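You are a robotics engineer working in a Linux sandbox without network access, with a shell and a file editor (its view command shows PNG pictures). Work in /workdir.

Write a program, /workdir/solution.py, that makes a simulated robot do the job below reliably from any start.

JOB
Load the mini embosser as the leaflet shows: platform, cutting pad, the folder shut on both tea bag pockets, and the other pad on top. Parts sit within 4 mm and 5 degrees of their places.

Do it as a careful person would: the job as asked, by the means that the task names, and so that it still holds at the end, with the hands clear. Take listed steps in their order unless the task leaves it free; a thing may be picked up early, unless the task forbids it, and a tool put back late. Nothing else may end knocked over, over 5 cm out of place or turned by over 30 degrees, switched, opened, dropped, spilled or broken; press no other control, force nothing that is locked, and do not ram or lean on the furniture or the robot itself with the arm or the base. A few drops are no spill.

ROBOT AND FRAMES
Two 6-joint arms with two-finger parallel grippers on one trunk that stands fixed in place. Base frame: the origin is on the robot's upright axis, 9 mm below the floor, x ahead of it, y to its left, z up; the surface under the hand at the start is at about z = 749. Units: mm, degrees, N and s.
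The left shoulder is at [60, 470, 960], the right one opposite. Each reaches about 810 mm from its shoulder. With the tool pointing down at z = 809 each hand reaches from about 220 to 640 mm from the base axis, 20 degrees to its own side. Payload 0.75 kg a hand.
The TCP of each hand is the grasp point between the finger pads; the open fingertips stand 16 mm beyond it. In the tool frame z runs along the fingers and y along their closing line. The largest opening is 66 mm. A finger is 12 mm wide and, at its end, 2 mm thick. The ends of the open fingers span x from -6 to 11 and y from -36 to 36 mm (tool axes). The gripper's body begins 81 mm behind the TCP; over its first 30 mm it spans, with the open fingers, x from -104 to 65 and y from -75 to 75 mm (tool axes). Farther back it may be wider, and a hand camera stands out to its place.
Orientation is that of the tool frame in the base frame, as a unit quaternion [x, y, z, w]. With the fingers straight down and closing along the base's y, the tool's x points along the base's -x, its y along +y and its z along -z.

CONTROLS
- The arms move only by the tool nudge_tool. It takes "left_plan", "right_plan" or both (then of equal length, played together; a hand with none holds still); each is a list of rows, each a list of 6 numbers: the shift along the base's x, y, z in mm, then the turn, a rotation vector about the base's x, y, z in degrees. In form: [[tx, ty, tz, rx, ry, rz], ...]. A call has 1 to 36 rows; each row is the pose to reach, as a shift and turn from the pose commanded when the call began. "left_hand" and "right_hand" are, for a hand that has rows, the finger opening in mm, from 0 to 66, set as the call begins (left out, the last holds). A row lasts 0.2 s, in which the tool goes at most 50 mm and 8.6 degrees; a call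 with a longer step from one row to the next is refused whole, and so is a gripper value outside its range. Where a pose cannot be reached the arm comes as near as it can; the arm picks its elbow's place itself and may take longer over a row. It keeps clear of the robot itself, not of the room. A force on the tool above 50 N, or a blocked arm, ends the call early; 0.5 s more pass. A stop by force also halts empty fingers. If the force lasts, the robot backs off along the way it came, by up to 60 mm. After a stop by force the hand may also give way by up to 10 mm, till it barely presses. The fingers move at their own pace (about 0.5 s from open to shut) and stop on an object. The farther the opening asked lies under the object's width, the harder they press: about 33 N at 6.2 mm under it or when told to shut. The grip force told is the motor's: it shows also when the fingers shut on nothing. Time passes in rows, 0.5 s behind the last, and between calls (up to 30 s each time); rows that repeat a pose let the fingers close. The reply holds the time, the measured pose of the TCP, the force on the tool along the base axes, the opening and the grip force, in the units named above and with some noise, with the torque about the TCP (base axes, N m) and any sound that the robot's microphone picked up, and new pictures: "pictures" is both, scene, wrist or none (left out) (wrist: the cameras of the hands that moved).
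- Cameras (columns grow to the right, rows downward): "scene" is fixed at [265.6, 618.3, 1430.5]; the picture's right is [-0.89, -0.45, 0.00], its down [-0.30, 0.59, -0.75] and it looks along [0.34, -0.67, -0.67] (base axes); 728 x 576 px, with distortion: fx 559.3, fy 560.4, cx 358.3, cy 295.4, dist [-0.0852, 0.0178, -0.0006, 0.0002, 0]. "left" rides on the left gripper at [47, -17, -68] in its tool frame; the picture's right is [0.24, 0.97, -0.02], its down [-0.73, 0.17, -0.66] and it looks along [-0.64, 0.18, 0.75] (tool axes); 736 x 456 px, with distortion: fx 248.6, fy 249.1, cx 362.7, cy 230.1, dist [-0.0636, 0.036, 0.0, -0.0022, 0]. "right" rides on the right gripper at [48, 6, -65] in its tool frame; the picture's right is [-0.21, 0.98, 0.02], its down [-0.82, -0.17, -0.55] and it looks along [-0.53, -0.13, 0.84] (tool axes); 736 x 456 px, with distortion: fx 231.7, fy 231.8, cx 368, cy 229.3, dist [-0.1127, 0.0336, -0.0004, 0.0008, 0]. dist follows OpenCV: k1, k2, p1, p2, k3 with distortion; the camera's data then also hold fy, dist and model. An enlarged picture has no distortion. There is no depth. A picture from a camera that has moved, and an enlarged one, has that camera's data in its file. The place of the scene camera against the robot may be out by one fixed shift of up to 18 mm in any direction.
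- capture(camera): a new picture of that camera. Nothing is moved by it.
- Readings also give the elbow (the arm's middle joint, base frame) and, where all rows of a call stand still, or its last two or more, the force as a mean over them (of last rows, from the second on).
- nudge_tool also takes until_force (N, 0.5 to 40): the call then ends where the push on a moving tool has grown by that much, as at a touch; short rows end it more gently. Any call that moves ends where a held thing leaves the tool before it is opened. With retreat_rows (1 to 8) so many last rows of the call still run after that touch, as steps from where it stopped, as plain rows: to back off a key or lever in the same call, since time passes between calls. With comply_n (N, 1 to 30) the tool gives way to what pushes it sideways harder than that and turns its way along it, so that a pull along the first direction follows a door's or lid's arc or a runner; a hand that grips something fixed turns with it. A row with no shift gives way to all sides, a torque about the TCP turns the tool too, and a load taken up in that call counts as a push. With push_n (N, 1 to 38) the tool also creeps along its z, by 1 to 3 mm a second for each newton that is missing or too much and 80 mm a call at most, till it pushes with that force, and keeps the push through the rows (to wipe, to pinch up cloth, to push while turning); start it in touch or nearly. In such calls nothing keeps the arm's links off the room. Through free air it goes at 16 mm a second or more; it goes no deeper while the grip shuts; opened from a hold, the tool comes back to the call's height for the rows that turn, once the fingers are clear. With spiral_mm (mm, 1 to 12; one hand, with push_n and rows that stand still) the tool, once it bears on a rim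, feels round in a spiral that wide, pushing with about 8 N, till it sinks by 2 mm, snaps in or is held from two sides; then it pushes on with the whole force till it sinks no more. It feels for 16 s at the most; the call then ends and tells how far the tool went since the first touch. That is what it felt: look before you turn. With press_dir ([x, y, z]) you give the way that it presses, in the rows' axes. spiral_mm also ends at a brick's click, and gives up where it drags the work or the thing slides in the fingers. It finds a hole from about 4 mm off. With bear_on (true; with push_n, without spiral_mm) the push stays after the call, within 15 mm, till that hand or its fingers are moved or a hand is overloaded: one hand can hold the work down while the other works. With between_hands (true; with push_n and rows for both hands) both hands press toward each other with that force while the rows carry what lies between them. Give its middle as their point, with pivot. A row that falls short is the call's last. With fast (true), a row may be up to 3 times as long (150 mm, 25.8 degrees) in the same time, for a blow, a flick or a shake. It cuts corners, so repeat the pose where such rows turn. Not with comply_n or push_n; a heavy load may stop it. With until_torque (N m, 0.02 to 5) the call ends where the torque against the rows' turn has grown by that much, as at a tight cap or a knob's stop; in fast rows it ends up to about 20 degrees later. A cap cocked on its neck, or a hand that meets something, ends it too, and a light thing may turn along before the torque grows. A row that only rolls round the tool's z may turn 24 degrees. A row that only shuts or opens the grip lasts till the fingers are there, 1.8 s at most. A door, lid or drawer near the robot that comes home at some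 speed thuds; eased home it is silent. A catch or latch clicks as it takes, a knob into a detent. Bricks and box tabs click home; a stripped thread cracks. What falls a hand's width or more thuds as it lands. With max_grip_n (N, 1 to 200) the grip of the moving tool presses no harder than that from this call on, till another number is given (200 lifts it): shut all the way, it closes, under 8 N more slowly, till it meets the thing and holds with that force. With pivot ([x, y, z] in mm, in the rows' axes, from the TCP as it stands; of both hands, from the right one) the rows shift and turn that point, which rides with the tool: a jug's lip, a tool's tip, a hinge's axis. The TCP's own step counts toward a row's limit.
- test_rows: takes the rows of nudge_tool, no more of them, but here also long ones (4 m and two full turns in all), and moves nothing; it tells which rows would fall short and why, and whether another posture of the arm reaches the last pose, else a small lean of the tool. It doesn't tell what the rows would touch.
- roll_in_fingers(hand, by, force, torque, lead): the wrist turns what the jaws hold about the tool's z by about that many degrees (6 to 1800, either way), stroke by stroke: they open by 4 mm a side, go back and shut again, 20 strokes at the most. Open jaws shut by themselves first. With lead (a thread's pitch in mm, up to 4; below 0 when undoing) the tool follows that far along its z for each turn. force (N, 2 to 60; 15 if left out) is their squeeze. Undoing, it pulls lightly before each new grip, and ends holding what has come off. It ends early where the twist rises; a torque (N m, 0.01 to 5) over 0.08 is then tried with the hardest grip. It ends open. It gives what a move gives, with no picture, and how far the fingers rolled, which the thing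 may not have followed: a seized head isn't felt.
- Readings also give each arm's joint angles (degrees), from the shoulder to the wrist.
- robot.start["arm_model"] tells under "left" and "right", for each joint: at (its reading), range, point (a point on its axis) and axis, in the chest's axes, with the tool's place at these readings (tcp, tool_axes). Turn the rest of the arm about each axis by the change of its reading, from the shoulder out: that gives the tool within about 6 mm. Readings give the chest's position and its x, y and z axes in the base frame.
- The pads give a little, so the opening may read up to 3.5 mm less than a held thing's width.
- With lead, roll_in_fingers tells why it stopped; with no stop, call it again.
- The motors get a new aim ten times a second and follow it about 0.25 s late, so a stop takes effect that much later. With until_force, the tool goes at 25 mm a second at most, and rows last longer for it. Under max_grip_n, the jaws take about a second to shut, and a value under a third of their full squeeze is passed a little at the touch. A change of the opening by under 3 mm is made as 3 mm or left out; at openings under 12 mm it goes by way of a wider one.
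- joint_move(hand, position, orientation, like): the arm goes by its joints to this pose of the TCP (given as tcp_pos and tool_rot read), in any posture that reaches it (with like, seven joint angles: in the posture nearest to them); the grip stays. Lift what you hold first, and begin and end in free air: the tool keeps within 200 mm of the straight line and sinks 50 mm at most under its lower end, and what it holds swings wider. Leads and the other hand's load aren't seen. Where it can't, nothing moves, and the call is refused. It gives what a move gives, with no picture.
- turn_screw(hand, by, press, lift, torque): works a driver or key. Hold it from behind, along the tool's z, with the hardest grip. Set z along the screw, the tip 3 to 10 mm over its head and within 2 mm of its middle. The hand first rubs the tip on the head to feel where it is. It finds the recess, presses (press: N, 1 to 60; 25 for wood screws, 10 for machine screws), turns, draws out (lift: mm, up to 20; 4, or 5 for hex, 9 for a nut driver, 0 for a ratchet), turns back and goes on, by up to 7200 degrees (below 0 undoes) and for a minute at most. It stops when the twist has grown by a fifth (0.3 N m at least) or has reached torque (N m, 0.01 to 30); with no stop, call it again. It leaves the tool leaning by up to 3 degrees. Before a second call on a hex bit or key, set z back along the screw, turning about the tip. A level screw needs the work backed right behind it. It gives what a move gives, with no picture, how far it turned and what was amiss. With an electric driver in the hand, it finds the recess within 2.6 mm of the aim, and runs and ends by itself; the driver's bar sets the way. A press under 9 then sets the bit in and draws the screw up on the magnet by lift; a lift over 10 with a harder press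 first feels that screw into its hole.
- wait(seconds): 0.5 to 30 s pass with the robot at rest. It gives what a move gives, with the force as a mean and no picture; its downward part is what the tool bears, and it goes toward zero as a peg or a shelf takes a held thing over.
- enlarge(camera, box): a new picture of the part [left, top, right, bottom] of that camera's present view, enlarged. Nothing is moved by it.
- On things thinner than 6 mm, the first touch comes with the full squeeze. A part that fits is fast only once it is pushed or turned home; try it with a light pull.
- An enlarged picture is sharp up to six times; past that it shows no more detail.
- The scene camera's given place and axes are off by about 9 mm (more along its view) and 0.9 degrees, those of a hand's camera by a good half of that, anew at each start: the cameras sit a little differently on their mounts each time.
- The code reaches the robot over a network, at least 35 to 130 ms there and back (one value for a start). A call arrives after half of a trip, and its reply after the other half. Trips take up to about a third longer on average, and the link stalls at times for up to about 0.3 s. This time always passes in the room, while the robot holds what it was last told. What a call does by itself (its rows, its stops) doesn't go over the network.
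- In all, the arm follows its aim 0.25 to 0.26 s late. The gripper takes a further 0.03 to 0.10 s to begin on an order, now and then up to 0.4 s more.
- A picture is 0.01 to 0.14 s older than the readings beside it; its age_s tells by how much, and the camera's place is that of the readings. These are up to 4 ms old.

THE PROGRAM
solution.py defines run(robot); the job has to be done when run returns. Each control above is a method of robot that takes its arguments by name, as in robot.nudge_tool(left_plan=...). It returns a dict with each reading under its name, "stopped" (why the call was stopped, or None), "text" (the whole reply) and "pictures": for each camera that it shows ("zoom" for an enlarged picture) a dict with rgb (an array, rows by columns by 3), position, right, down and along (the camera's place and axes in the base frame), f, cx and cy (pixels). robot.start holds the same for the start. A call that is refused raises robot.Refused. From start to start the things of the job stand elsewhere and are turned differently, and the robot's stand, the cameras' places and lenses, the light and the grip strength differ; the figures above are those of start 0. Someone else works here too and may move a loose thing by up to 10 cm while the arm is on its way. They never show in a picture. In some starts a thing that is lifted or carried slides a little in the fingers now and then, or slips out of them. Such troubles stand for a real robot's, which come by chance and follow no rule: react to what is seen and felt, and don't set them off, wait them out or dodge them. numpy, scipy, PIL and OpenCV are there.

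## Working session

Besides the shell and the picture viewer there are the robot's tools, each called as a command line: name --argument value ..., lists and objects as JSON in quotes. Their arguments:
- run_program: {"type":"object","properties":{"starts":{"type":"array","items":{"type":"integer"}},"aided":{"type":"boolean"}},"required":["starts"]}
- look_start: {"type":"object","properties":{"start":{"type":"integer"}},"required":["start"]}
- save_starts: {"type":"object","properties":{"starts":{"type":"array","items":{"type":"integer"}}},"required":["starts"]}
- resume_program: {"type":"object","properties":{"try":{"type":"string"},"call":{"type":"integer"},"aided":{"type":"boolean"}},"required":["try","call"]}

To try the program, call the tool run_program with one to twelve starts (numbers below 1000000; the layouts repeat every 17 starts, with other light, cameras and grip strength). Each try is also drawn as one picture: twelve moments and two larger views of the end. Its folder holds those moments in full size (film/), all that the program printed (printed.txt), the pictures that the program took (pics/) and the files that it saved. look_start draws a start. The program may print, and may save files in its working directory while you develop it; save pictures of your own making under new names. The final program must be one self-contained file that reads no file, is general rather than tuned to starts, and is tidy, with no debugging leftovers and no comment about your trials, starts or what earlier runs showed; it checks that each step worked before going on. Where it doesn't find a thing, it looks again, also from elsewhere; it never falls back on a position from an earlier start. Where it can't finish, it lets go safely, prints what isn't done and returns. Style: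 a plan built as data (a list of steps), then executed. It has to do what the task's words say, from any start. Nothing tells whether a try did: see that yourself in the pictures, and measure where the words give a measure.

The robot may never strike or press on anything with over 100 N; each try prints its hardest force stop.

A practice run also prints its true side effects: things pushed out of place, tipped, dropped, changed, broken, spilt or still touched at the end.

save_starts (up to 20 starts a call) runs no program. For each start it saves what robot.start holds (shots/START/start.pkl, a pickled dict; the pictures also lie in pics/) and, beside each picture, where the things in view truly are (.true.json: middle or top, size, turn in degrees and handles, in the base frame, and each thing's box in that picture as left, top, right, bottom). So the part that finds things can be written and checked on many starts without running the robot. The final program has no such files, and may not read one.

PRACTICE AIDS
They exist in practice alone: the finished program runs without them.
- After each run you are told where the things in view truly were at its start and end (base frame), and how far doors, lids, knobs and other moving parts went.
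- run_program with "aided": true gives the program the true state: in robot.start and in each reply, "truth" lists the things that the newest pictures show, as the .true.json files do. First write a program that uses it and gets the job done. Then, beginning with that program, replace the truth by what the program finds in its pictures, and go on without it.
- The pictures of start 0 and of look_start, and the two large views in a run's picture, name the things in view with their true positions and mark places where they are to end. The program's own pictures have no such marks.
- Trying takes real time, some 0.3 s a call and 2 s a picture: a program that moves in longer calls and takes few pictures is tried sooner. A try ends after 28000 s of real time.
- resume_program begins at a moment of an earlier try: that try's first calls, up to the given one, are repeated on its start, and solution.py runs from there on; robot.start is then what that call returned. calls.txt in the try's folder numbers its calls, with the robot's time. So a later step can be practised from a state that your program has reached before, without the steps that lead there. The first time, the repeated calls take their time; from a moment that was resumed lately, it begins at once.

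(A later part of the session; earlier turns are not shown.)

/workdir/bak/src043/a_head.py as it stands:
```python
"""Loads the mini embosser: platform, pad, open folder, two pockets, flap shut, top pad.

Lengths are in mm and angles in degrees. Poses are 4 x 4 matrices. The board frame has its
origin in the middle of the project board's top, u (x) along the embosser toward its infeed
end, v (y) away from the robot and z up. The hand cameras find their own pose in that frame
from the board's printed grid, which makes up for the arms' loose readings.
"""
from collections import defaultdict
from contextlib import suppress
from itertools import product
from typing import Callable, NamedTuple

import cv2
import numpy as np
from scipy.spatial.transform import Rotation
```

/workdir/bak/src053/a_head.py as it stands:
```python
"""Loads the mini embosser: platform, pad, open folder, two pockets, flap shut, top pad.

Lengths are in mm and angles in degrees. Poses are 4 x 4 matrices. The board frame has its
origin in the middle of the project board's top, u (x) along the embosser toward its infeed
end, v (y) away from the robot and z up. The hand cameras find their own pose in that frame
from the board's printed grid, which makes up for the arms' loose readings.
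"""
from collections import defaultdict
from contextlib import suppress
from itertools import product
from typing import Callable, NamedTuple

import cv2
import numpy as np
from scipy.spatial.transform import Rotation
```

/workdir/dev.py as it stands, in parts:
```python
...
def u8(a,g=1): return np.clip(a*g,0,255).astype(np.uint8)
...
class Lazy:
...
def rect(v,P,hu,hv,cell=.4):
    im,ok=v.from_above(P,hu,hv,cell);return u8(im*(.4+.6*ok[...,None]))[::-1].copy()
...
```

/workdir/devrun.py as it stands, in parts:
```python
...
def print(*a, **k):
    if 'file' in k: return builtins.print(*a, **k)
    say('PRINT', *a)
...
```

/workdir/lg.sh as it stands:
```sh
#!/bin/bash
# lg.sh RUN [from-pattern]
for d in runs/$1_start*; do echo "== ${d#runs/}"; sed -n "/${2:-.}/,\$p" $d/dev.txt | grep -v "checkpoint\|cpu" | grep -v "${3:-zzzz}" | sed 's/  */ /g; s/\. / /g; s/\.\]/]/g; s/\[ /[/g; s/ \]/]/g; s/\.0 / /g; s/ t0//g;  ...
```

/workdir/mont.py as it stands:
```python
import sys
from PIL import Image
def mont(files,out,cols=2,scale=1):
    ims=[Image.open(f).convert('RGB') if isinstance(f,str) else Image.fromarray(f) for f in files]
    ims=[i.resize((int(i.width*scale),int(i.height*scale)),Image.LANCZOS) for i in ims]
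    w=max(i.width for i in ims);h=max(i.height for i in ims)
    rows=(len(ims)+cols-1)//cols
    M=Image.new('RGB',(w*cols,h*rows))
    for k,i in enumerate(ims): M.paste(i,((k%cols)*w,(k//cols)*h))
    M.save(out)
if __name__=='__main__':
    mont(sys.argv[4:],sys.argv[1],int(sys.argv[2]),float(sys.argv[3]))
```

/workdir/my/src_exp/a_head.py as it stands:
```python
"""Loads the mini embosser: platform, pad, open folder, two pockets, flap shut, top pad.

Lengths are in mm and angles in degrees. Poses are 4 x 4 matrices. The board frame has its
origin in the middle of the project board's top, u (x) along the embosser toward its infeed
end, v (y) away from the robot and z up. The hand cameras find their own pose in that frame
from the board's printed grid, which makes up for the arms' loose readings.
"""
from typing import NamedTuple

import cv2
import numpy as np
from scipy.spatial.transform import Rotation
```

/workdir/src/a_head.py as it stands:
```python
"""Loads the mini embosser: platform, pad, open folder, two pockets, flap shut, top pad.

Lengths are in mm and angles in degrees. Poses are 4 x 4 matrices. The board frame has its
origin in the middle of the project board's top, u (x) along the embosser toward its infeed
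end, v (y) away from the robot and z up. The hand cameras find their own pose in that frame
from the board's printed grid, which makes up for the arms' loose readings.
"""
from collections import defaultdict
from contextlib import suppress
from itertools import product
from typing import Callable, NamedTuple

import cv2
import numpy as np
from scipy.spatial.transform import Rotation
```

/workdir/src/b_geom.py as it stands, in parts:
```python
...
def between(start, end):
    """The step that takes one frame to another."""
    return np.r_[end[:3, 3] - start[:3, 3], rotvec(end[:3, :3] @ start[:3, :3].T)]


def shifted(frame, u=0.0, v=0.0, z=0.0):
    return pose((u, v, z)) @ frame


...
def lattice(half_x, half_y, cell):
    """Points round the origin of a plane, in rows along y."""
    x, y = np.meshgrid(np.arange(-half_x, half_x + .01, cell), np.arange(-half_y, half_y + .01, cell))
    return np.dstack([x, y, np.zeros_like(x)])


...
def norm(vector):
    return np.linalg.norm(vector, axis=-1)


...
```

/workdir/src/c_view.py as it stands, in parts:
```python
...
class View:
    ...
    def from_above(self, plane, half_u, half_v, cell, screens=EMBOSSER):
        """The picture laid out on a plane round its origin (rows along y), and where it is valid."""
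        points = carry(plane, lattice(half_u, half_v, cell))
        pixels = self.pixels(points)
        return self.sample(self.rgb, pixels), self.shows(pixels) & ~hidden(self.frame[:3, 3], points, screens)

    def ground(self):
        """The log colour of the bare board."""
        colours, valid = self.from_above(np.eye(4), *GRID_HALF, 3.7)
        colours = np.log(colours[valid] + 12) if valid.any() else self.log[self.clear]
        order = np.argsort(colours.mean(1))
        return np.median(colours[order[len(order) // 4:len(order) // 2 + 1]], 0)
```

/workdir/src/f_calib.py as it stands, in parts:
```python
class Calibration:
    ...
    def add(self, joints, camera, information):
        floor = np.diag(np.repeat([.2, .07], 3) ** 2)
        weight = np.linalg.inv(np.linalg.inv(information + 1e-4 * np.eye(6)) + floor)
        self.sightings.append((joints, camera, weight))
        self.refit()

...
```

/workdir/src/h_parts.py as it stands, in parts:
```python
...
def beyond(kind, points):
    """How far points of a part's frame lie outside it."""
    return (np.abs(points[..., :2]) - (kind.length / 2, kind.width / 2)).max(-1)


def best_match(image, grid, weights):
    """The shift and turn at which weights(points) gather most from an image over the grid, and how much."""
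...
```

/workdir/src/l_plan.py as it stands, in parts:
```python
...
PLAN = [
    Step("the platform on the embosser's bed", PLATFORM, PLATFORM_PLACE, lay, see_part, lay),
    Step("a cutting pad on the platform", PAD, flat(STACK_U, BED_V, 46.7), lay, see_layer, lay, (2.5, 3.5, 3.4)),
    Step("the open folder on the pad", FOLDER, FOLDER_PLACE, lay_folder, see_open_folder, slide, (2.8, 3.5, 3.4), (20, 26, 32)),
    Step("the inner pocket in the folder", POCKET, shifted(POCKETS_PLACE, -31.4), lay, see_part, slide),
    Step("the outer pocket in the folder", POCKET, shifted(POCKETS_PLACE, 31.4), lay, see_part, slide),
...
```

```bash
cd /workdir && cat src/g_arm.py | sed -n 1,268p; cat t_layer.py
```

```text
# ---------------------------------------------------------------- moving an arm

class Trouble(Exception):
    """A step did not go as planned."""


def first_of(ways):
    for way in ways:
        return way
    raise Trouble("it is out of the arm's reach")


def cut_short(reply):
    """Why a move ended early, if it did."""
    return reply["stopped"] or ("out of reach" if "out of reach" in reply["text"] else None)


def tip_pose(place, yaw=0.0, lean=0.0, roll=0.0):
    """Fingers down and closing along v, camera toward -u; lean takes the wrist toward +u, roll toward -v."""
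    return pose(place, rot((0, 0, yaw)) @ rot((roll, 0, 0)) @ np.diag([-1.0, 1, -1]) @ rot((0, lean, 0)))


def line_of(start, end, step, turn):
    """Poses from one to the other, the first left out."""
    way = between(start, end)
    count = int(max(1, np.ceil(norm(way[:3]) / step), np.ceil(norm(way[3:]) / turn)))
    return [moved(start, way * (i + 1) / count) for i in range(count)]


class Arm:
    """One arm, steered by the true pose of its fingertips in the board frame."""

    def __init__(self, robot, side):
        self.robot, self.side = robot, side
        self.chain = Chain(robot.start, side)
        self.read(robot.start)
        view = View(robot.start["pictures"][side])
        self.focal = view.focal[0]
        self.sight = unit(view.rays(np.mgrid[:view.rows:2, :view.cols:2][::-1].reshape(2, -1).T + .5)).astype(np.float32)
        self.sight = self.sight.reshape((view.rows + 1) // 2, -1, 3)
        self.model = Calibration(self.chain, flat(*WORKSPACE, -90), inv(self.tool @ pose(TIP)) @ view.told)
        self.command = self.joints + self.chain.sag(self.joints)
        self.heading = np.zeros(6)
        self.berth = 3.0        # that the hand gives the robot's stand
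        # For each joint: its steady lag, its dead band and its passing jitter, with their covariance.
        self.servo = np.c_[np.zeros(6), DEAD_BAND, np.zeros(6)]
        self.servo_doubt = np.array([np.diag([.4, .03 + .12 * band, jitter]) ** 2
                                     for band, jitter in zip(DEAD_BAND, JOINT_JITTER)])

    def read(self, reply):
        side = self.side
        self.tool = pose(reply[side + "_tcp_pos"], Rotation.from_quat(reply[side + "_tool_rot"]).as_matrix())
        self.joints = self.chain.solve(self.tool, np.array(reply[side + "_joint angles"], float)[self.chain.real])[0]
        self.opening = float(reply[side + "_opening"])
        self.squeeze = float(reply[side + "_grip_force"])

    @property
    def tip(self):
        return self.model.tip(self.joints)

    def posture(self, goal):
        """The joints for a pose, with elbow up and wrist unflipped; None if it is out of easy reach."""
        tool = inv(self.model.base) @ goal
        shoulder = self.chain.points[1]
        hand = norm(self.chain.tool[:3, 3] - self.chain.points[4]) + TIP[2]
        reach = tool[:3, 3] - tool[:3, 2] * hand - shoulder
        if norm(reach) > 602:
            return None
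        swing = np.degrees(np.arctan2(reach[1], reach[0]))
        seed = np.array([swing * self.chain.axes[0, 2], 35, 80, 0, 66, 0])
        first = self.model.tip(seed)
        first_axes = rot(np.degrees(np.cross(first[:3, 2], goal[:3, 2]))) @ first[:3, :3]
        spin = self.chain.links(seed)[2][5] @ self.chain.forward(seed)[:3, 2]
        seed[5] = spin * yaw_of(first_axes.T @ goal[:3, :3])
        joints, miss = seed, 0.0
        for via in line_of(self.model.tip(seed), goal, 100, 20):
            joints, miss = self.model.joints_for(via, joints)
        joints[5] = wrap(joints[5])
        return joints if miss < .1 and self.easy(joints, 1.5) else None

    def room(self, margin):
        """The joints' least and greatest angles, with neither elbow nor wrist stretched straight."""
        low, high = (self.chain.limits + (margin, -margin)).T
        low[[2, 4]] = 20 + 5 * margin, 6 + 5 * margin
        return low, high

    def easy(self, joints, margin):
        return bool(inside(joints, self.room(margin)))

    def route(self, joints, goals, step=25.0, turn=6.0, margin=0.0):
        """The joints along straight lines through the poses, or None if the arm cannot follow them."""
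        path, here = [], self.model.tip(joints)
        for goal in goals:
            for via in line_of(here, goal, step, turn):
                last, (joints, miss) = joints, self.model.joints_for(via, joints)
                if miss > 1 or not self.easy(joints, margin) or np.abs(joints - last).max() > 40:
                    return None
                path.append(joints)
            here = goal
        return path

    def can_pass(self, first, *others):
        joints = self.posture(first)
        return joints is not None and self.route(joints, others, margin=1.2) is not None

    def move(self, *goals, step=25.0, turn=6.0, grip=None, look=False):
        """Goes through the poses along straight lines; gives a picture from the end if asked to look."""
        path = self.route(self.joints, goals, step, turn)
        if path is None:
            raise Trouble(f"the {self.side} arm cannot reach {np.round(goals[-1][:3, 3])}")
        return self.follow(path, grip, look)

    def press(self, goal):
        """A slow move in touch with something, which tells nothing about the joints' own lag."""
        servo = self.servo.copy()
        self.move(goal, step=2.5, turn=2)
        self.servo = servo

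    def draw_back(self, *way):
        """Shifts the hand out of a tight spot; where it cannot go straight, it turns a little."""
        goal, path = shifted(self.tip, *way), [self.joints]
        for via in line_of(self.tip, goal, 15, 6):
            path.append(np.clip(self.model.joints_to(via[:3, 3], path[-1]), *self.room(.3)))
        self.follow(self.route(self.joints, [goal], 15) or path[1:], None, False)

    def swing(self, goal, floor=0.0, grip=None, look=False):
        """Goes to a pose by the joints, so that the wrist unwinds; the tips keep above `floor` on the way."""
        end = self.posture(goal)
        if end is None:
            raise Trouble(f"the {self.side} arm cannot reach {np.round(goal[:3, 3])}")
        start, origin = self.joints, self.tip[:3, 3]
        count = int(max(2, np.abs(end - start).max() / 6, norm(goal[:3, 3] - origin) / 25)) + 1
        path = []
        for share in np.linspace(0, 1, count + 1)[1:]:
            joints = start + (end - start) * share
            place = origin + (goal[:3, 3] - origin) * share
            place[2] = max(place[2], min(floor, goal[2, 3] + 40 * count * (1 - share)))
            straight = self.model.joints_to(place, joints)
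            path.append(straight if self.easy(straight, 0) else joints)
        return self.follow(path, grip, look)

    def follow(self, path, grip, look):
        """Plays joint angles, leading each joint by its dead band."""
        if np.abs(path[-1] - ([self.joints] + path)[-2]).max() > 1:
            before = ([self.joints] + path)[-2]
            path = path[:-1] + [before + (path[-1] - before) * share for share in (.55, .85, 1)]
        commands, heading, last = [], self.heading, self.joints
        for count, joints in enumerate(path):
            turned = np.where(np.abs(joints - last) > .04, np.sign(joints - last), heading)
            lead = self.servo[:, 0] + self.servo[:, 1] * turned + self.servo[:, 2] * .75 * .9 ** count
            if np.abs(turned - heading)[1] > .5:
                commands.append(last + self.chain.sag(last) + lead - .15 * self.servo[:, 1] * turned)
            commands.append(joints + self.chain.sag(joints) + lead)
            heading, last = turned, np.where(np.abs(joints - last) > .04, joints, last)
        start = self.joints
        reply = self.send(commands, grip, look)
        self.learn(heading, start, len(path))
        return self.picture(reply) if look else None

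    def send(self, commands, grip, look):
        side, reply, options = self.side, None, {}
        poses, here = [], self.chain.forward(self.command)
        for command in commands:
            poses += line_of(here, self.chain.forward(command), 45, 7)
            here = poses[-1]
        poses.append(here)
        if grip is not None:
            options[side + "_hand"] = float(np.clip(grip, 0, WIDE_OPEN))
        origin = self.chain.forward(self.command)
        while poses:
            rows = []
            while poses and len(rows) < 36 and (not rows or norm(np.array(rows[-1][3:])) < 100):
                here = poses.pop(0)
                rows.append(between(origin, here).tolist())
            if look and not poses:
                options["pictures"] = "wrist"
            reply = self.call(rows, **options)
            origin = here
            if cut_short(reply):
                raise Trouble(f"the {side} arm did not get there: {cut_short(reply)}")
        self.command = commands[-1]
        return reply

    def learn(self, heading, start, rows):
        """Updates each joint's lag and dead band from where it came to rest."""
        lag = self.command - self.joints - self.chain.sag(self.joints)
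        travel = self.joints - start
        fade = .75 * .9 ** (rows - 1)
        for j in range(6):
            decay = np.diag([1, 1, fade])
            state = decay @ self.servo[j]
            drift = min(.03 + .012 * np.abs(travel).max(), .3)
            doubt = decay @ self.servo_doubt[j] @ decay + np.diag(
                [drift ** 2, (.25 * drift * DEAD_BAND[j]) ** 2, JOINT_JITTER[j] ** 2 * (1 - fade ** 2)])
            slack = (lag[j] - state[0] - state[2]) / state[1]
            self.heading[j] = heading[j] if abs(travel[j]) > .05 or rows > 3 else np.clip(slack, -1, 1)
            if abs(self.heading[j]) == 1:
                row = np.array([1, self.heading[j], 1])
                gain = doubt @ row / (row @ doubt @ row + .04 ** 2)
                state = state + gain * (lag[j] - row @ state)
                doubt = doubt - np.outer(gain, row @ doubt)
            state[1] = np.clip(state[1], .5 * DEAD_BAND[j], 1.6 * DEAD_BAND[j])
            self.servo[j], self.servo_doubt[j] = state, doubt

    def settle(self, goal, within=(1.0, .6, .7), tries=7, spare=0.0):
        """Corrects the pose till it is within these distances (along, across the jaws, up) of the goal.

        It may stay higher by `spare`, so that it does not bear on what it touches.
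        """
        across = unit(goal[:3, 1] * (1, 1, 0))
        axes = np.array([np.cross(across, (0, 0, 1)), across, (0, 0, 1)])
        for attempt in range(tries + 1):
            aim = shifted(goal, z=np.clip(self.tip[2, 3] - goal[2, 3], 0, spare))
            miss = between(self.tip, aim)
            off = max((np.abs(axes @ miss[:3]) / within).max(), abs(miss[5]) / within[1], norm(miss[3:]) / (2 * within[1]))
            if off < 1 + .08 * attempt or attempt == tries:
                return
            self.move(aim, step=8)

    def jaws(self, opening):
        """Sets the fingers and waits for them."""
        self.call([[0.0] * 6] * 2, **{self.side + "_hand": float(opening)})

    def call(self, rows, **options):
        """One call of nudge_tool. If it is cut short, the robot takes the pose that it has got to as its command."""
        try:
            reply = self.robot.nudge_tool(**{self.side + "_plan": rows}, **options)
        except self.robot.Refused as refusal:
            raise Trouble(f"a move of the {self.side} arm was refused: {refusal}") from refusal
        self.read(reply)
        if cut_short(reply):
            self.berth += 3 * (not reply["stopped"])
            self.command = self.joints + self.chain.sag(self.joints) + self.servo[:, 0]
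            self.servo_doubt[:, 0, 0] += 1
            self.heading = np.zeros(6)
        return reply

    def look(self):
        return self.picture(self.robot.capture(camera=self.side))

    def picture(self, reply):
        """The hand camera's view with its pose in the board frame; each one also betters the calibration."""
        view = View(reply["pictures"][self.side])
        view.opening = self.opening
        view.clear = ~cv2.resize(self.finger_mask().astype(np.uint8), (view.cols, view.rows),
                                 interpolation=cv2.INTER_NEAREST).astype(bool)
        found = find_camera(view, self.model.camera(self.joints)[0], self.model.doubt(self.joints))
        if found is not None:
            self.model.add(self.joints, *found)
        view.located, view.joints = found is not None, self.joints
        view.frame, view.tip = self.model.camera(self.joints)[0], self.tip
        return view

    def finger_mask(self):
        to_camera = inv(self.model.mount)
        margin = .012 if self.model.finger_sightings else .05
        mask = np.zeros(self.sight.shape[:2], bool)
        for side in (-1, 1):
            within = []
            for start, end, outward in FINGER_OUTLINE:
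                start, end, out = carry(to_camera, (np.array([start, end, np.add(start, outward)])
                                                    + (0, self.opening / 2, 0)) * (1, side, 1))
                normal = unit(np.cross(start, end))
                within.append(self.sight @ (normal * np.sign(normal @ out)).astype(np.float32) < margin)
            mask |= within[0] & within[1] & (within[2] | within[3])
        return mask

from dev import *
import re,os
# cache of (run, call, step index, before, after, truth)
def cases():
    out=pickle.load(open('my/layers.pkl','rb')) if os.path.exists('my/layers.pkl') else {}
    for p in sorted(glob.glob('runs/04[1-9]*/dev.txt')+glob.glob('runs/0[5-9]*/dev.txt')):
        run=p.split('/')[1]
        if run in out: continue
        out[run]=[];V,d=load_views(p.replace('dev.txt','views.pkl'));step=0;first=None
        if not d['start'].get('truth') or d['start']['t']>0: continue
        for line in open(p):
            m=re.match(r'\[(\d+)\] checkpoint step(\d)',line)
            if m: step=int(m[2]);first=next((l for l in V if l.call>int(m[1])),None)
            m=re.match(r'\[(\d+)\] CHECK',line)
            if m and step in(1,2,6):
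                l=[l for l in V if l.call==int(m[1])][0];s=PLAN[step]
                T=[t[1] for t in truths(l.m['truth'],d) if t[0] is s.kind and abs(t[1][2,3]-s.place[2,3])<3]
                out[run].append((l.call,step,first.m,l.m,T[0] if T else None))
    pickle.dump(out,open('my/layers.pkl','wb'));return out
E=defaultdict(list)
for run,cs in cases().items():
    for c,i,b,a,T in cs:
        s=PLAN[i];f=new_layer(Lazy(b)(),Lazy(a)(),s.kind,s.place)
        if (f is None)!=(T is None): print('MISS',run,c,i,f is None)
        elif f is not None:
            e=between(T,f)[[0,1,5]];E[i].append(e)
            if abs(e).max()>2: print(run,c,i,e.round(1))
for i in E: print(i,len(E[i]),np.mean(E[i],0),np.std(E[i],0))
```

```bash
cd /workdir && cat src/c_view.py src/d2_edges.py; cat sh2.py; ./lg.sh 054_start32 | head -40 | cut -c1-170
```

```text
# ---------------------------------------------------------------- pictures

class View:
    """One picture with its lens; `frame` is the camera's pose in the frame of the work."""

    def __init__(self, picture):
        self.rgb = np.asarray(picture["rgb"])[..., :3].astype(np.float32)
        self.rows, self.cols = self.rgb.shape[:2]
        self.focal = np.array([picture["f"], picture.get("fy") or picture["f"]], float)
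        self.centre = np.array([picture["cx"], picture["cy"]], float)
        dist = picture.get("dist")
        self.dist = np.zeros(5) if dist is None else np.array(dist, float)
        axes = np.array([picture["right"], picture["down"], picture["along"]], float).T
        self.told = pose(picture["position"], Rotation.from_matrix(axes).as_matrix())
        self.frame = self.told
        self.clear = np.ones((self.rows, self.cols), bool)
        self.log = np.log(self.rgb + 12)
        self.plain = cv2.morphologyEx(self.log, cv2.MORPH_OPEN, np.ones((5, 5), np.uint8))     # without the grid
        corners = np.array([[0, 0], [self.cols, 0], [0, self.rows], [self.cols, self.rows]])
        self.widest = (self.rays(corners)[:, :2] ** 2).sum(1).max() * 1.2

    def distort(self, x, y):
        k1, k2, p1, p2, k3 = self.dist
        r2 = x * x + y * y
        gain = 1 + r2 * (k1 + r2 * (k2 + r2 * k3))
        return (x * gain + 2 * p1 * x * y + p2 * (r2 + 2 * x * x),
                y * gain + p1 * (r2 + 2 * y * y) + 2 * p2 * x * y)

    def rays(self, pixels):
        """Directions of pixels in the camera's frame, with z = 1."""
        k1, k2, _, _, k3 = self.dist
        goal = (np.asarray(pixels, float) - self.centre) / self.focal
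        radii = np.linspace(0, 3, 600)
        seen = np.maximum.accumulate(radii * (1 + k1 * radii ** 2 + k2 * radii ** 4 + k3 * radii ** 6))
        aim = goal
        for _ in range(3):
            plain = unit(aim) * np.interp(norm(aim), seen, radii)[:, None]
            aim = aim + goal - np.stack(self.distort(*plain.T), 1)
        return np.c_[plain, np.ones(len(plain))]

    def pixels(self, points, frame=None):
        """Where points of the work's frame show; far outside the picture if they do not."""
        local = carry(inv(self.frame if frame is None else frame), points)
        depth = np.maximum(local[..., 2], 1e-3)
        x, y = local[..., 0] / depth, local[..., 1] / depth
        out = np.stack(self.distort(x, y), -1) * self.focal + self.centre
        out[x * x + y * y > self.widest] = -1e4
        return out

    def shows(self, pixels, margin=2):
        col, row = pixels[..., 0], pixels[..., 1]
        inside = (col > margin) & (col < self.cols - 1 - margin) & (row > margin) & (row < self.rows - 1 - margin)
        return inside & self.clear[np.where(inside, row + .5, 0).astype(int), np.where(inside, col + .5, 0).astype(int)]

    def sample(self, image, pixels):
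        return cv2.remap(image, pixels.astype(np.float32), None, cv2.INTER_LINEAR, borderMode=cv2.BORDER_REPLICATE)

    def on_plane(self, pixels, z=0.0):
        rays = self.rays(pixels) @ self.frame[:3, :3].T
        return self.frame[:3, 3] + rays * ((z - self.frame[2, 3]) / np.minimum(rays[:, 2], -1e-3))[:, None]

    def from_above(self, plane, half_u, half_v, cell, screens=EMBOSSER):
        """The picture laid out on a plane round its origin (rows along y), and where it is valid."""
        points = carry(plane, lattice(half_u, half_v, cell))
        pixels = self.pixels(points)
        return self.sample(self.rgb, pixels), self.shows(pixels) & ~hidden(self.frame[:3, 3], points, screens)

    def ground(self):
        """The log colour of the bare board."""
        colours, valid = self.from_above(np.eye(4), *GRID_HALF, 3.7)
        colours = np.log(colours[valid] + 12) if valid.any() else self.log[self.clear]
        order = np.argsort(colours.mean(1))
        return np.median(colours[order[len(order) // 4:len(order) // 2 + 1]], 0)

# ---------------------------------------------------------------- edges of known shapes

def stroke(start, end, outward, spacing=4.0, trim=2.0):
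    """Probes along a straight edge: each is a point, a point 1 mm on, and a point 1 mm outside."""
    start, end = np.asarray(start, float), np.asarray(end, float)
    length, way = norm(end - start), unit(end - start)
    points = start + np.linspace(trim, length - trim, max(2, int(length / spacing)))[:, None] * way
    return np.stack([points, points + way, points + np.asarray(outward, float)], 1)


def edge_profiles(view, probes, reach):
    """Colour slopes across the probes, outward; also their pixels, normals and which are in sight."""
    at, on, out = np.moveaxis(view.pixels(probes), 1, 0)
    way = unit(on - at)
    normal = way[:, ::-1] * (-1, 1)
    normal *= np.where(((out - at) * normal).sum(1) < 0, -1, 1)[:, None]
    line = at[:, None] + np.arange(-reach - 1, reach + 1.01, .5)[:, None] * normal[:, None]
    seen = view.shows(line).all(1)
    colour = np.mean([view.sample(view.plain, line + slide * way[:, None]) for slide in (-3, -1.5, 0, 1.5, 3)], 0)
    return colour[:, 4:] - colour[:, :-4], at, normal, seen


def find_edges(view, probes, reach, sense=0, floor=.03):
    """The edge within `reach` pixels of each probe: its pixel, its normal, whether found, whether in sight.

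    A sense of 1 asks for a brighter inside, -1 for a darker one, 0 for any change of colour.
    """
    slopes, at, normal, seen = edge_profiles(view, probes, reach)
    power = -sense * slopes.mean(2) if sense else norm(slopes) / np.sqrt(3)
    steps = np.linspace(-reach, reach, power.shape[1])
    crest = np.zeros_like(power, bool)
    crest[:, 1:-1] = (power[:, 1:-1] >= power[:, 2:]) & (power[:, 1:-1] > power[:, :-2]) & (power[:, 1:-1] > floor)
    best = (crest * np.sqrt(np.abs(power)) * np.exp(-(steps / reach) ** 2)).argmax(1).clip(1, len(steps) - 2)
    before, peak, after = (power[np.arange(len(best)), best + i] for i in (-1, 0, 1))
    offset = steps[best] + .25 * np.clip((after - before) / np.maximum(2 * peak - before - after, 1e-6), -1, 1)
    return at + offset[:, None] * normal, normal, seen & crest.any(1), seen


def fit_edges(views, shape, start, doubt, reaches=(6, 4, 3), sense=0, floor=.03):
    """Fits the numbers of shape(numbers, view) -> probes to the edges in the views.

    Gives the numbers, their standard errors and, for each probe, how often it was met and was in sight.
    """
    start, doubt = np.asarray(start, float), np.asarray(doubt, float)
    numbers, nudges = start.copy(), np.eye(len(start)) * .01
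    for reach in reaches:
        slopes, misses, found, seen = [], [], [], []
        for view in views:
            probes = shape(numbers, view)
            pixels, normal, hit, visible = find_edges(view, probes, reach, sense, floor)
            here = view.pixels(probes[:, 0])
            slopes.append(np.array([((view.pixels(shape(numbers + nudge, view)[:, 0]) - here) * normal).sum(1) / .01
                                    for nudge in nudges]).T * hit[:, None])
            misses.append(((pixels - here) * normal).sum(1))
            found.append(hit)
            seen.append(visible)
        slope, miss, hit = np.vstack(slopes), np.concatenate(misses), np.concatenate(found)
        step = np.zeros(len(start))
        for width in np.geomspace(reach, .8, 8):
            weight = hit / (1 + ((miss - slope @ step) / width) ** 2) ** 2
            information = slope.T @ (slope * weight[:, None]) + np.diag(doubt ** -2.0)
            step = np.linalg.solve(information, slope.T @ (weight * miss) - (numbers - start) / doubt ** 2)
        numbers = numbers + step
    met = (hit & (np.abs(miss - slope @ step) < 1.3)).reshape(len(views), -1)
    return numbers, np.sqrt(np.diag(np.linalg.inv(information))), met.sum(0), np.sum(seen, 0)

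from dev import *
# usage: sh2.py scale cols run:call ...
ims=[];C={}
for a in sys.argv[3:]:
    run,c=a.split(':')
    if run not in C: C[run]=load_views(run)
    V,d=C[run];l=min(V,key=lambda l:abs(l.call-int(c)));v=l()
    im=u8(255*(v.rgb/255)**.7);cv2.putText(im,f'{run[4:]}:{v.call}',(5,28),0,.8,(255,0,0),2);ims.append(im)
mont(ims,'my/a.png',int(sys.argv[2]),float(sys.argv[1]))
== 054_start32_start*sed: can't read runs/054_start32_start*/dev.txt: No such file or directory
```

```bash
cd /workdir && cat lg.sh; cut -c1-170 runs/054_start32/dev.txt | head -40; timeout 500 python3 t_layer.py
```

```text
#!/bin/bash
# lg.sh RUN [from-pattern]
for d in runs/$1_start*; do echo "== ${d#runs/}"; sed -n "/${2:-.}/,\$p" $d/dev.txt | grep -v "checkpoint\|cpu" | grep -v "${3:-zzzz}" | sed 's/  */ /g; s/\. / /g; s/\.\]/]/g; s/\[ /[/g; s/ \]/]/g; s/\.0 / /g; s/ t0//g; s/cutting //g; s/ end .*//; s/TRUE/T/g' | cut -c1-140; done
[29] slid
[37] slid
[46] slid
[48] PRINT the platform on the embosser's bed: the platform lies where it cannot be taken
[56] CHECK platform None TRUE[268. 138.   7.] -79.0 t0   
[64] slid
[76] took platform [257.9 124.4  13.4] -79.5 t0 TRUE[258. 123.   7.] -80.0 t0  open 57.3 32.5 held [-5.6   0.   -8.37]
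[77]  hand [0.5 0.  0. ] droop 0 [256.2 122.1  28. ] -79.3 t4 TRUE[257. 121.  21.] -79.0 t1 
[84]  hand [0.5 0.  0. ] droop 0 [255.3  79.5  20.9] 0.0 t0 TRUE[256.  79.  14.] 0.0 t4 
[98] took platform [256.   79.9  13. ] 0.1 t0 TRUE[256.  80.   7.] 0.0 t0  open 57.3 33.0 held [ 3.97  0.   -3.91]
[99]  hand [0.5 0.  0. ] droop 0 [256.7  80.5  35.2] -0.1 t0 TRUE[257.  80.  29.] 0.0 t0 
[100]  hand [0. 0. 0.] droop 0 [181.   74.9  56.3] -0.1 t0 TRUE[181.  74.  50.] 0.0 t0 
[105]  hand [0. 0. 0.] droop 0 [15.1 74.8 51.3] 0.0 t0 TRUE[15. 75. 45.] 0.0 t0 
[112] CHECK platform [15.  74.5 43.6] 0.5 t0 TRUE[15. 75. 37.] 0.0 t0   
[112] checkpoint step1
[122] took cutting pad [219.8   3.4  11.8] -1.0 t0 TRUE[220.   1.  11.] -1.0 t0  open 57.7 3.3 held [-0.75  0.   -5.34]
[123]  hand [0. 0. 0.] droop 0 [219.    2.4  43.7] -0.5 t1 TRUE[219.   1.  40.] -1.0 t0 
[124]  hand [0. 0. 0.] droop 0 [ 41.8 -28.2  70.1] -0.1 t0 TRUE[ 42. -29.  66.] 0.0 t0 
[129]  hand [0. 0. 0.] droop 0 [16.2 74.4 64.2] 0.2 t0 TRUE[16. 74. 60.] 0.0 t0 
[134] CHECK cutting pad None TRUE[15. 75. 45.] 0.0 t0   
[144] took cutting pad [ 218.1 -101.6   10.3] 1.0 t0 TRUE[221. -99.  11.] 0.0 t0  open 57.7 2.7 held [ 0.77  0.   -6.87]
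[145]  hand [0. 0. 0.] droop 0 [221.  -96.   42.9] 0.4 t1 TRUE[222. -97.  37.] 0.0 t1 
[146]  hand [0. 0. 0.] droop 0 [ 39.7 -30.1  71.8] -0.1 t0 TRUE[ 40. -31.  66.] 0.0 t0 
[149]  hand [0. 0. 0.] droop 0 [15.1 74.9 64.6] 0.1 t0 TRUE[16. 75. 59.] 0.0 t0 
[156] CHECK cutting pad [13.5 75.  46.7] 0.0 t0 TRUE[16. 75. 48.] 0.0 t0   
[156] checkpoint step2
[165]  pinch left 1.2  TRUE[-210. -170.   71.]  t 180.0
[165] scooped [-232.5 -122.1   23.6] -165.8 t19 -> [-218.9 -121.2   82.4] -163.9 t25 TRUE[-223. -116.   84.] -161.0 t25 
[168]  pinch left 1.2  TRUE[-58. -81.  90.]  t 180.0
[173]  pinch right 1.2 [-53.1 -80.7  89.7] -91.5 t80 TRUE[-58. -81.  90.]  t 179.7
[181]  pinch right 1.2 [-62.  -49.7 101.7] -0.0 t45 TRUE[-62. -54.  98.]  t 180.0
[190] measured [ 1.1  4.2 -0.  -0.   0.  -3.3] [-62.4 -54.7  98.2] 2.3 t45 TRUE[-62. -54.  98.]  t 180.0
[192]  pinch right 1.2 [ 24.2  16.8 108.8] 0.0 t93 TRUE[ 24.  17. 103.]  t 180.0
[196]  pinch right 1.2 [ 16.1 103.2  86.8] 0.1 t93 TRUE[ 17. 103.  81.]  t 86.7
[199] CHECK folder [15.5 76.1 48.7] 0.0 t0 TRUE[16. 75. 51.] 0.0 t0  TRUE[ 17. 103.  81.]  t 86.8 
[199] checkpoint step3
[208] took pocket [ -76.2 -105.1    9.9] 7.9 t0 TRUE[ -76. -105.   13.] 8.0 t2  open 42.1 1.0 held [-2.2   0.   -2.48]
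[209]  hand [1.5 0.  0. ] droop 0 [ -77.1 -105.7   31.1] 7.9 t0 TRUE[ -77. -106.   35.] 8.0 t2 
[210]  hand [0.5 0.  0. ] droop 0 [  8.6 -35.3  75.4] 0.0 t0 TRUE[  9. -35.  80.] 0.0 t3 
[213]  hand [0. 0. 0.] droop 0 [-15.3  70.1  74.9] 0.1 t30 TRUE[-15.  67.  79.] 0.0 t27 
MISS 041_start1 127 2 False
MISS 041_start1 158 2 False
MISS 041_start1 183 2 False
MISS 041_start1 208 2 False
MISS 041_start1 233 2 False
043_start10 145 1 [-4.1 -0.4  0.5]
043_start12 177 2 [-3.   0.1 -0.8]
044_start12 191 2 [-0.6  2.3 -0.8]
044_start13 115 2 [-1.   2.4 -0.8]
044_start16 219 2 [ 1.1 -0.7 -3.7]
045_start13 259 6 [-0.6  2.   0.2]
050_start10 165 2 [-1.2  2.2 -0.5]
050_start10 198 2 [-0.   2.3  1.5]
050_start27 143 2 [-1.   2.1  0.2]
050_start30 129 2 [-1.1  2.4  0.8]
051_start10 160 2 [-1.3  2.8  0. ]
MISS 054_start31 80 1 False
MISS 054_start32 134 1 True
054_start32 156 1 [-1.8  3.3  0. ]
MISS 054_start32 199 2 False
054_start34 107 1 [-2.1 -0.5  0. ]
MISS 054_start42 261 6 False
MISS 054_start42 292 6 False
MISS 054_start42 328 6 False
MISS 054_start42 358 6 False
MISS 054_start42 395 6 False
MISS 054_start42 420 6 False
1 63 [-0.59  0.37  0.18] [0.82 0.73 0.45]
2 60 [-0.41  1.08  0.17] [0.75 0.76 0.82]
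6 43 [-0.32  0.45  0.1 ] [0.65 0.77 0.4 ]
```

```bash
cd /workdir && cat > x.py <<'E'
from dev import *
C=pickle.load(open('my/layers.pkl','rb'))
ims=[]
for run,call in (('054_start32',134),('054_start31',80),('054_start33',None)):
    for c,i,b,a,T in C[run]:
        if (call is None and i==1) or c==call:
            s=PLAN[i]
            for m in (b,a):
                v=Lazy(m)();ims.append(u8(255*(rect(v,s.place,103,53,.35)/255)**.8))
mont(ims,'my/a.png',2,1)
E
python3 x.py; sed -n 1,12p runs/054_start31/dev.txt | cut -c1-150
```

```text
[29] took platform [242.9 111.   13.6] 175.9 t0 TRUE[242. 112.   7.] 176.0 t0  open 57.4 22.0 held [-5.23  0.   -7.33]
[30]  hand [-0.5  0.   0. ] droop 0 [242.3 110.7  28.6] 175.6 t0 TRUE[242. 111.  22.] 176.0 t0 
[31] !! None ['heard: thud, thud']
[35]  hand [0. 0. 0.] droop 0 [254.7  80.   20.4] 0.0 t0 TRUE[242. 111.  22.] 176.0 t0 
[49] took platform [255.5  80.5  13.6] -0.4 t0 TRUE[242. 111.  22.] 176.0 t0  open 57.2 21.7 held [ 2.96  0.   -3.42]
[50]  hand [0. 0. 0.] droop 0 [254.8  79.2  35. ] -0.1 t1 TRUE[242. 111.  22.] 176.0 t0 
[51]  hand [0. 0. 0.] droop 0 [181.9  74.4  55.6] -0.0 t0 TRUE[242. 111.  22.] 176.0 t0 
[54]  hand [0.5 0.  0. ] droop 0 [15.1 75.1 51.4] 0.4 t0 TRUE[242. 111.  22.] 176.0 t0 
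[59] CHECK platform [14.2 75.5 43.7] -0.3 t0 TRUE[242. 111.  22.] 176.0 t0   
[59] checkpoint step1
[69] took cutting pad [ 220.2 -100.    11.9] 0.9 t1 TRUE[221. -99.  12.] 1.0 t0  open 57.8 2.1 held [ 0.47  0.   -5.83]
[70]  hand [0. 0. 0.] droop 0 [221.  -96.4  44.5] 0.5 t1 TRUE[221. -99.  12.] 1.0 t0 
```

View /workdir/my/a.png

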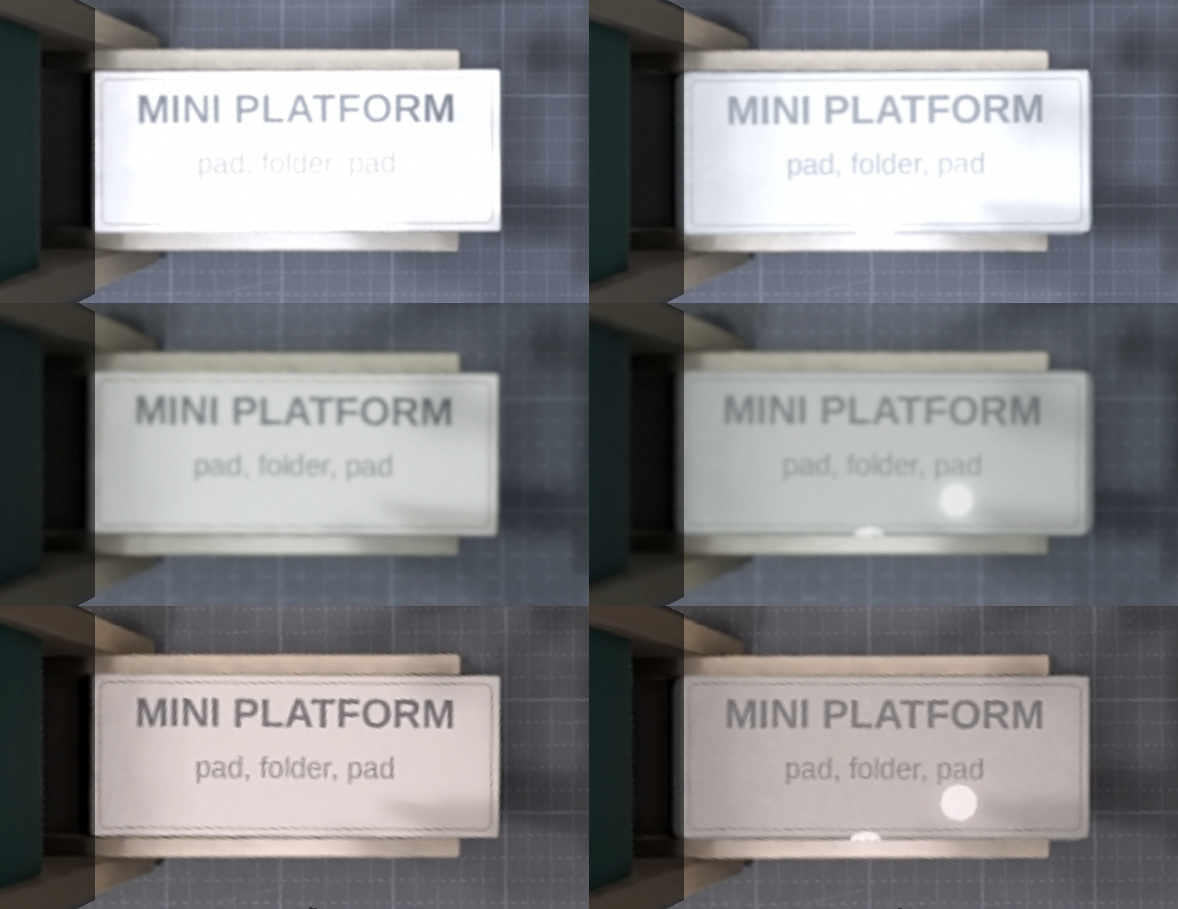

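```bash
cd /workdir && cat > x.py <<'E'
from dev import *
C=pickle.load(open('my/layers.pkl','rb'))
out=[]
for run,cs in C.items():
    for c,i,b,a,T in cs:
        if i==1:
            v=Lazy(b)();im,ok=v.from_above(PLAN[1].place,60,22,1,());w=Lazy(a)();im2,_=w.from_above(PLAN[1].place,60,22,1,())
            g=np.exp(v.ground())-12
            out.append((np.median(im[ok].mean(-1)),run,np.median(im2[ok].mean(-1)),g.mean(),(im[ok]>250).mean()));break
seen=set()
for o in sorted(out)[::-1]:
    s=o[1].split('start')[1]
    if s in seen: continue
    seen.add(s);print(s,*(f'{x:.2f}' for x in (o[0],*o[2:])),end=' | ')
E
python3 x.py
```

```text
32 254.65 253.52 93.70 0.82 | 14 254.08 221.27 80.04 0.69 | 1 250.67 205.09 97.56 0.53 | 29 245.17 194.64 89.09 0.38 | 40 244.27 224.27 88.86 0.33 | 0 244.05 210.21 102.32 0.40 | 9 238.05 193.95 121.15 0.16 | 16 237.30 204.44 91.42 0.16 | 12 236.81 189.97 83.42 0.18 | 15 236.55 189.57 91.71 0.15 | 26 234.04 199.04 75.29 0.07 | 7 231.75 215.24 97.34 0.00 | 22 231.44 176.58 81.28 0.04 | 30 225.64 205.87 85.95 0.00 | 3 225.13 194.92 83.36 0.00 | 36 224.09 209.00 86.67 0.00 | 8 224.06 173.20 96.56 0.00 | 27 223.37 203.36 87.98 0.07 | 21 222.80 179.37 72.14 0.00 | 2 222.08 185.38 79.16 0.00 | 10 221.56 174.94 76.33 0.00 | 13 220.50 190.43 72.60 0.00 | 35 219.37 186.00 70.67 0.00 | 11 218.08 204.25 75.25 0.00 | 37 216.66 195.79 81.61 0.00 | 44 215.42 182.69 86.07 0.00 | 6 214.98 190.82 79.89 0.00 | 42 213.80 175.53 72.29 0.00 | 25 213.21 174.43 77.96 0.00 | 28 212.69 191.48 75.57 0.00 | 34 210.39 204.80 69.78 0.00 | 23 207.40 194.15 79.02 0.00 | 39 206.40 182.62 78.27 0.00 | 41 204.33 177.29 65.91 0.00 | 33 203.84 167.66 81.04 0.00 | 38 198.44 170.25 81.58 0.00 | 31 198.23 173.48 78.56 0.00 | 20 191.09 161.19 71.82 0.00 | 24 190.45 166.66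 61.46 0.00 | 4 187.96 199.91 60.76 0.00 | 
```

```bash
cd /workdir && cat > t_clip.py <<'E'
from dev import *
import multiprocessing as mp
C=pickle.load(open('my/layers.pkl','rb'))
def nl(before, after, kind, place):
    half, cell = (kind.length / 2 + 30, kind.width / 2 + 24), .5
    (old, was_seen), (new, is_seen) = (view.from_above(place, *half, cell, ()) for view in (before, after))
    was_white, is_white = (cv2.dilate((image > 248).astype(np.uint8), np.ones((3, 3), np.uint8)) > 0 for image in (old, new))
    old, new = (cv2.GaussianBlur(image, (0, 0), 1.2) for image in (old, new))
    valid = cv2.erode((was_seen & is_seen).astype(np.uint8), np.ones((7, 7), np.uint8)).astype(bool)
    grid = lattice(*half, cell)
    core = valid & (beyond(kind, grid) < -8)
    if core.sum() < 1000:
        return None
    old *= np.median(((new + 12) / (old + 12))[valid & (beyond(kind, grid) > 8)], 0)
    veiled = old * (1 - kind.opacity)
    telling = core & ~(was_white & is_white).all(-1)
    plain = core & ~(was_white | is_white).all(-1) 
    if plain.sum()<200: plain=core
    if kind.opacity>.8: plain=core
    veiled += np.median((new - veiled)[plain], 0)
    bare, covered = (norm(np.log((new + 12) / (np.where(was_white, np.maximum(model, new), model).clip(0, 255) + 12))) / np.sqrt(3) for model in (old, veiled))
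    def weights(points):
        mask = np.clip(.5 - beyond(kind, points) / cell, 0, 1)
        return mask / mask.sum()
    step, score = best_match((bare - covered) / (bare + covered + .04) * valid, grid, weights)
    return place @ step, score, telling.sum()/core.sum()
def job(a):
    run,(c,i,b,a,T)=a;s=PLAN[i];out=[]
    for level in (0,275,305):
        B,A=Lazy(b)(),Lazy(a)()
        if level:
            ref=Lazy([x for x in C[run] if x[1]==1][0][2])();im,ok=ref.from_above(PLAN[1].place,60,22,1,());g=max(1,level/np.median(im[ok].mean(-1)))
            for v in (A,B): v.rgb=(v.rgb*g).clip(0,255).astype(np.float32)
        f,sc,sh=nl(B,A,s.kind,s.place)
        N=Lazy(b)();N.rgb=(B.rgb*1.01+np.random.randn(*B.rgb.shape)*2*(B.rgb<254)).clip(0,255).astype(np.float32);N.frame=shifted(N.frame,.35,.25)
        _,sn,shn=nl(B,N,s.kind,s.place)
        out.append((*between(T,f)[[0,1,5]],sc,sh,sn,shn))
    return run,i,np.array(out)
if __name__=='__main__':
    jobs=[];seen=set()
    for run,cs in list(C.items())[::-1]:
        for x in cs:
            k=(run.split('start')[1],x[1])
            if x[4] is not None and k not in seen and any(y[1]==1 for y in cs): seen.add(k);jobs.append((run,x))
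    R=mp.Pool(2).map(job,jobs[:75]);pickle.dump(R,open('my/clip.pkl','wb'))
    for i in (1,2,6):
        X=np.array([r[2] for r in R if r[1]==i])
        for l in range(3):
            x=X[:,l];n=x[:,3]/np.maximum(x[:,4],.1);m=x[:,5]/np.maximum(x[:,6],.1)
            print(i,l,'err',np.abs(x[:,:3]).max(0),x[:,:3].std(0),'score',np.sort(x[:,3])[:3],'norm',np.sort(n)[:3],'neg',np.sort(x[:,5])[-2:],np.sort(m)[-2:])
    print([r for r in R if '32' in r[0]])
E
time python3 t_clip.py
```

```text
1 0 err [2.11 1.55 1.  ] [0.73 0.62 0.37] score [0.33 0.42 0.45] norm [0.42 0.45 0.45] neg [0. 0.] [0. 0.]
1 1 err [2.11 1.92 1.  ] [0.75 0.65 0.4 ] score [0.2  0.39 0.43] norm [0.53 0.54 0.55] neg [0.   0.02] [0.   0.23]
1 2 err [2.11 1.92 1.  ] [0.75 0.66 0.4 ] score [0.09 0.19 0.23] norm [0.35 0.37 0.39] neg [0.02 0.02] [0.2  0.22]
2 0 err [1.59 2.35 0.75] [0.69 0.63 0.47] score [0.28 0.34 0.36] norm [0.28 0.34 0.36] neg [0. 0.] [0. 0.]
2 1 err [1.59 2.35 0.75] [0.66 0.68 0.47] score [0.28 0.3  0.35] norm [0.28 0.3  0.35] neg [0. 0.] [0. 0.]
2 2 err [1.59 2.85 0.75] [0.71 0.78 0.46] score [0.19 0.2  0.22] norm [0.29 0.3  0.31] neg [0. 0.] [0. 0.]
6 0 err [1.57 1.99 0.75] [0.57 0.74 0.46] score [0.18 0.22 0.23] norm [0.18 0.22 0.23] neg [0. 0.] [0. 0.]
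6 1 err [1.57 1.99 0.75] [0.57 0.83 0.44] score [0.19 0.24 0.24] norm [0.2  0.24 0.24] neg [0. 0.] [0. 0.]
6 2 err [1.57 2.26 0.75] [0.57 0.78 0.43] score [0.2  0.2  0.23] norm [0.2  0.24 0.24] neg [0. 0.] [0. 0.]
[('054_start32', 1, array([[-0.81,  0.26,  0.  ,  0.33,  0.39,  0.  ,  0.14],
       [-0.81, -0.24,  0.  ,  0.2 ,  0.21,  0.02,  0.07],
       [-0.81, -0.24,  0.  ,  0.09,  0.06,  0.02,  0.05]]))]
real	1m36.995s
user	3m0.149s
sys	0m1.282s
```

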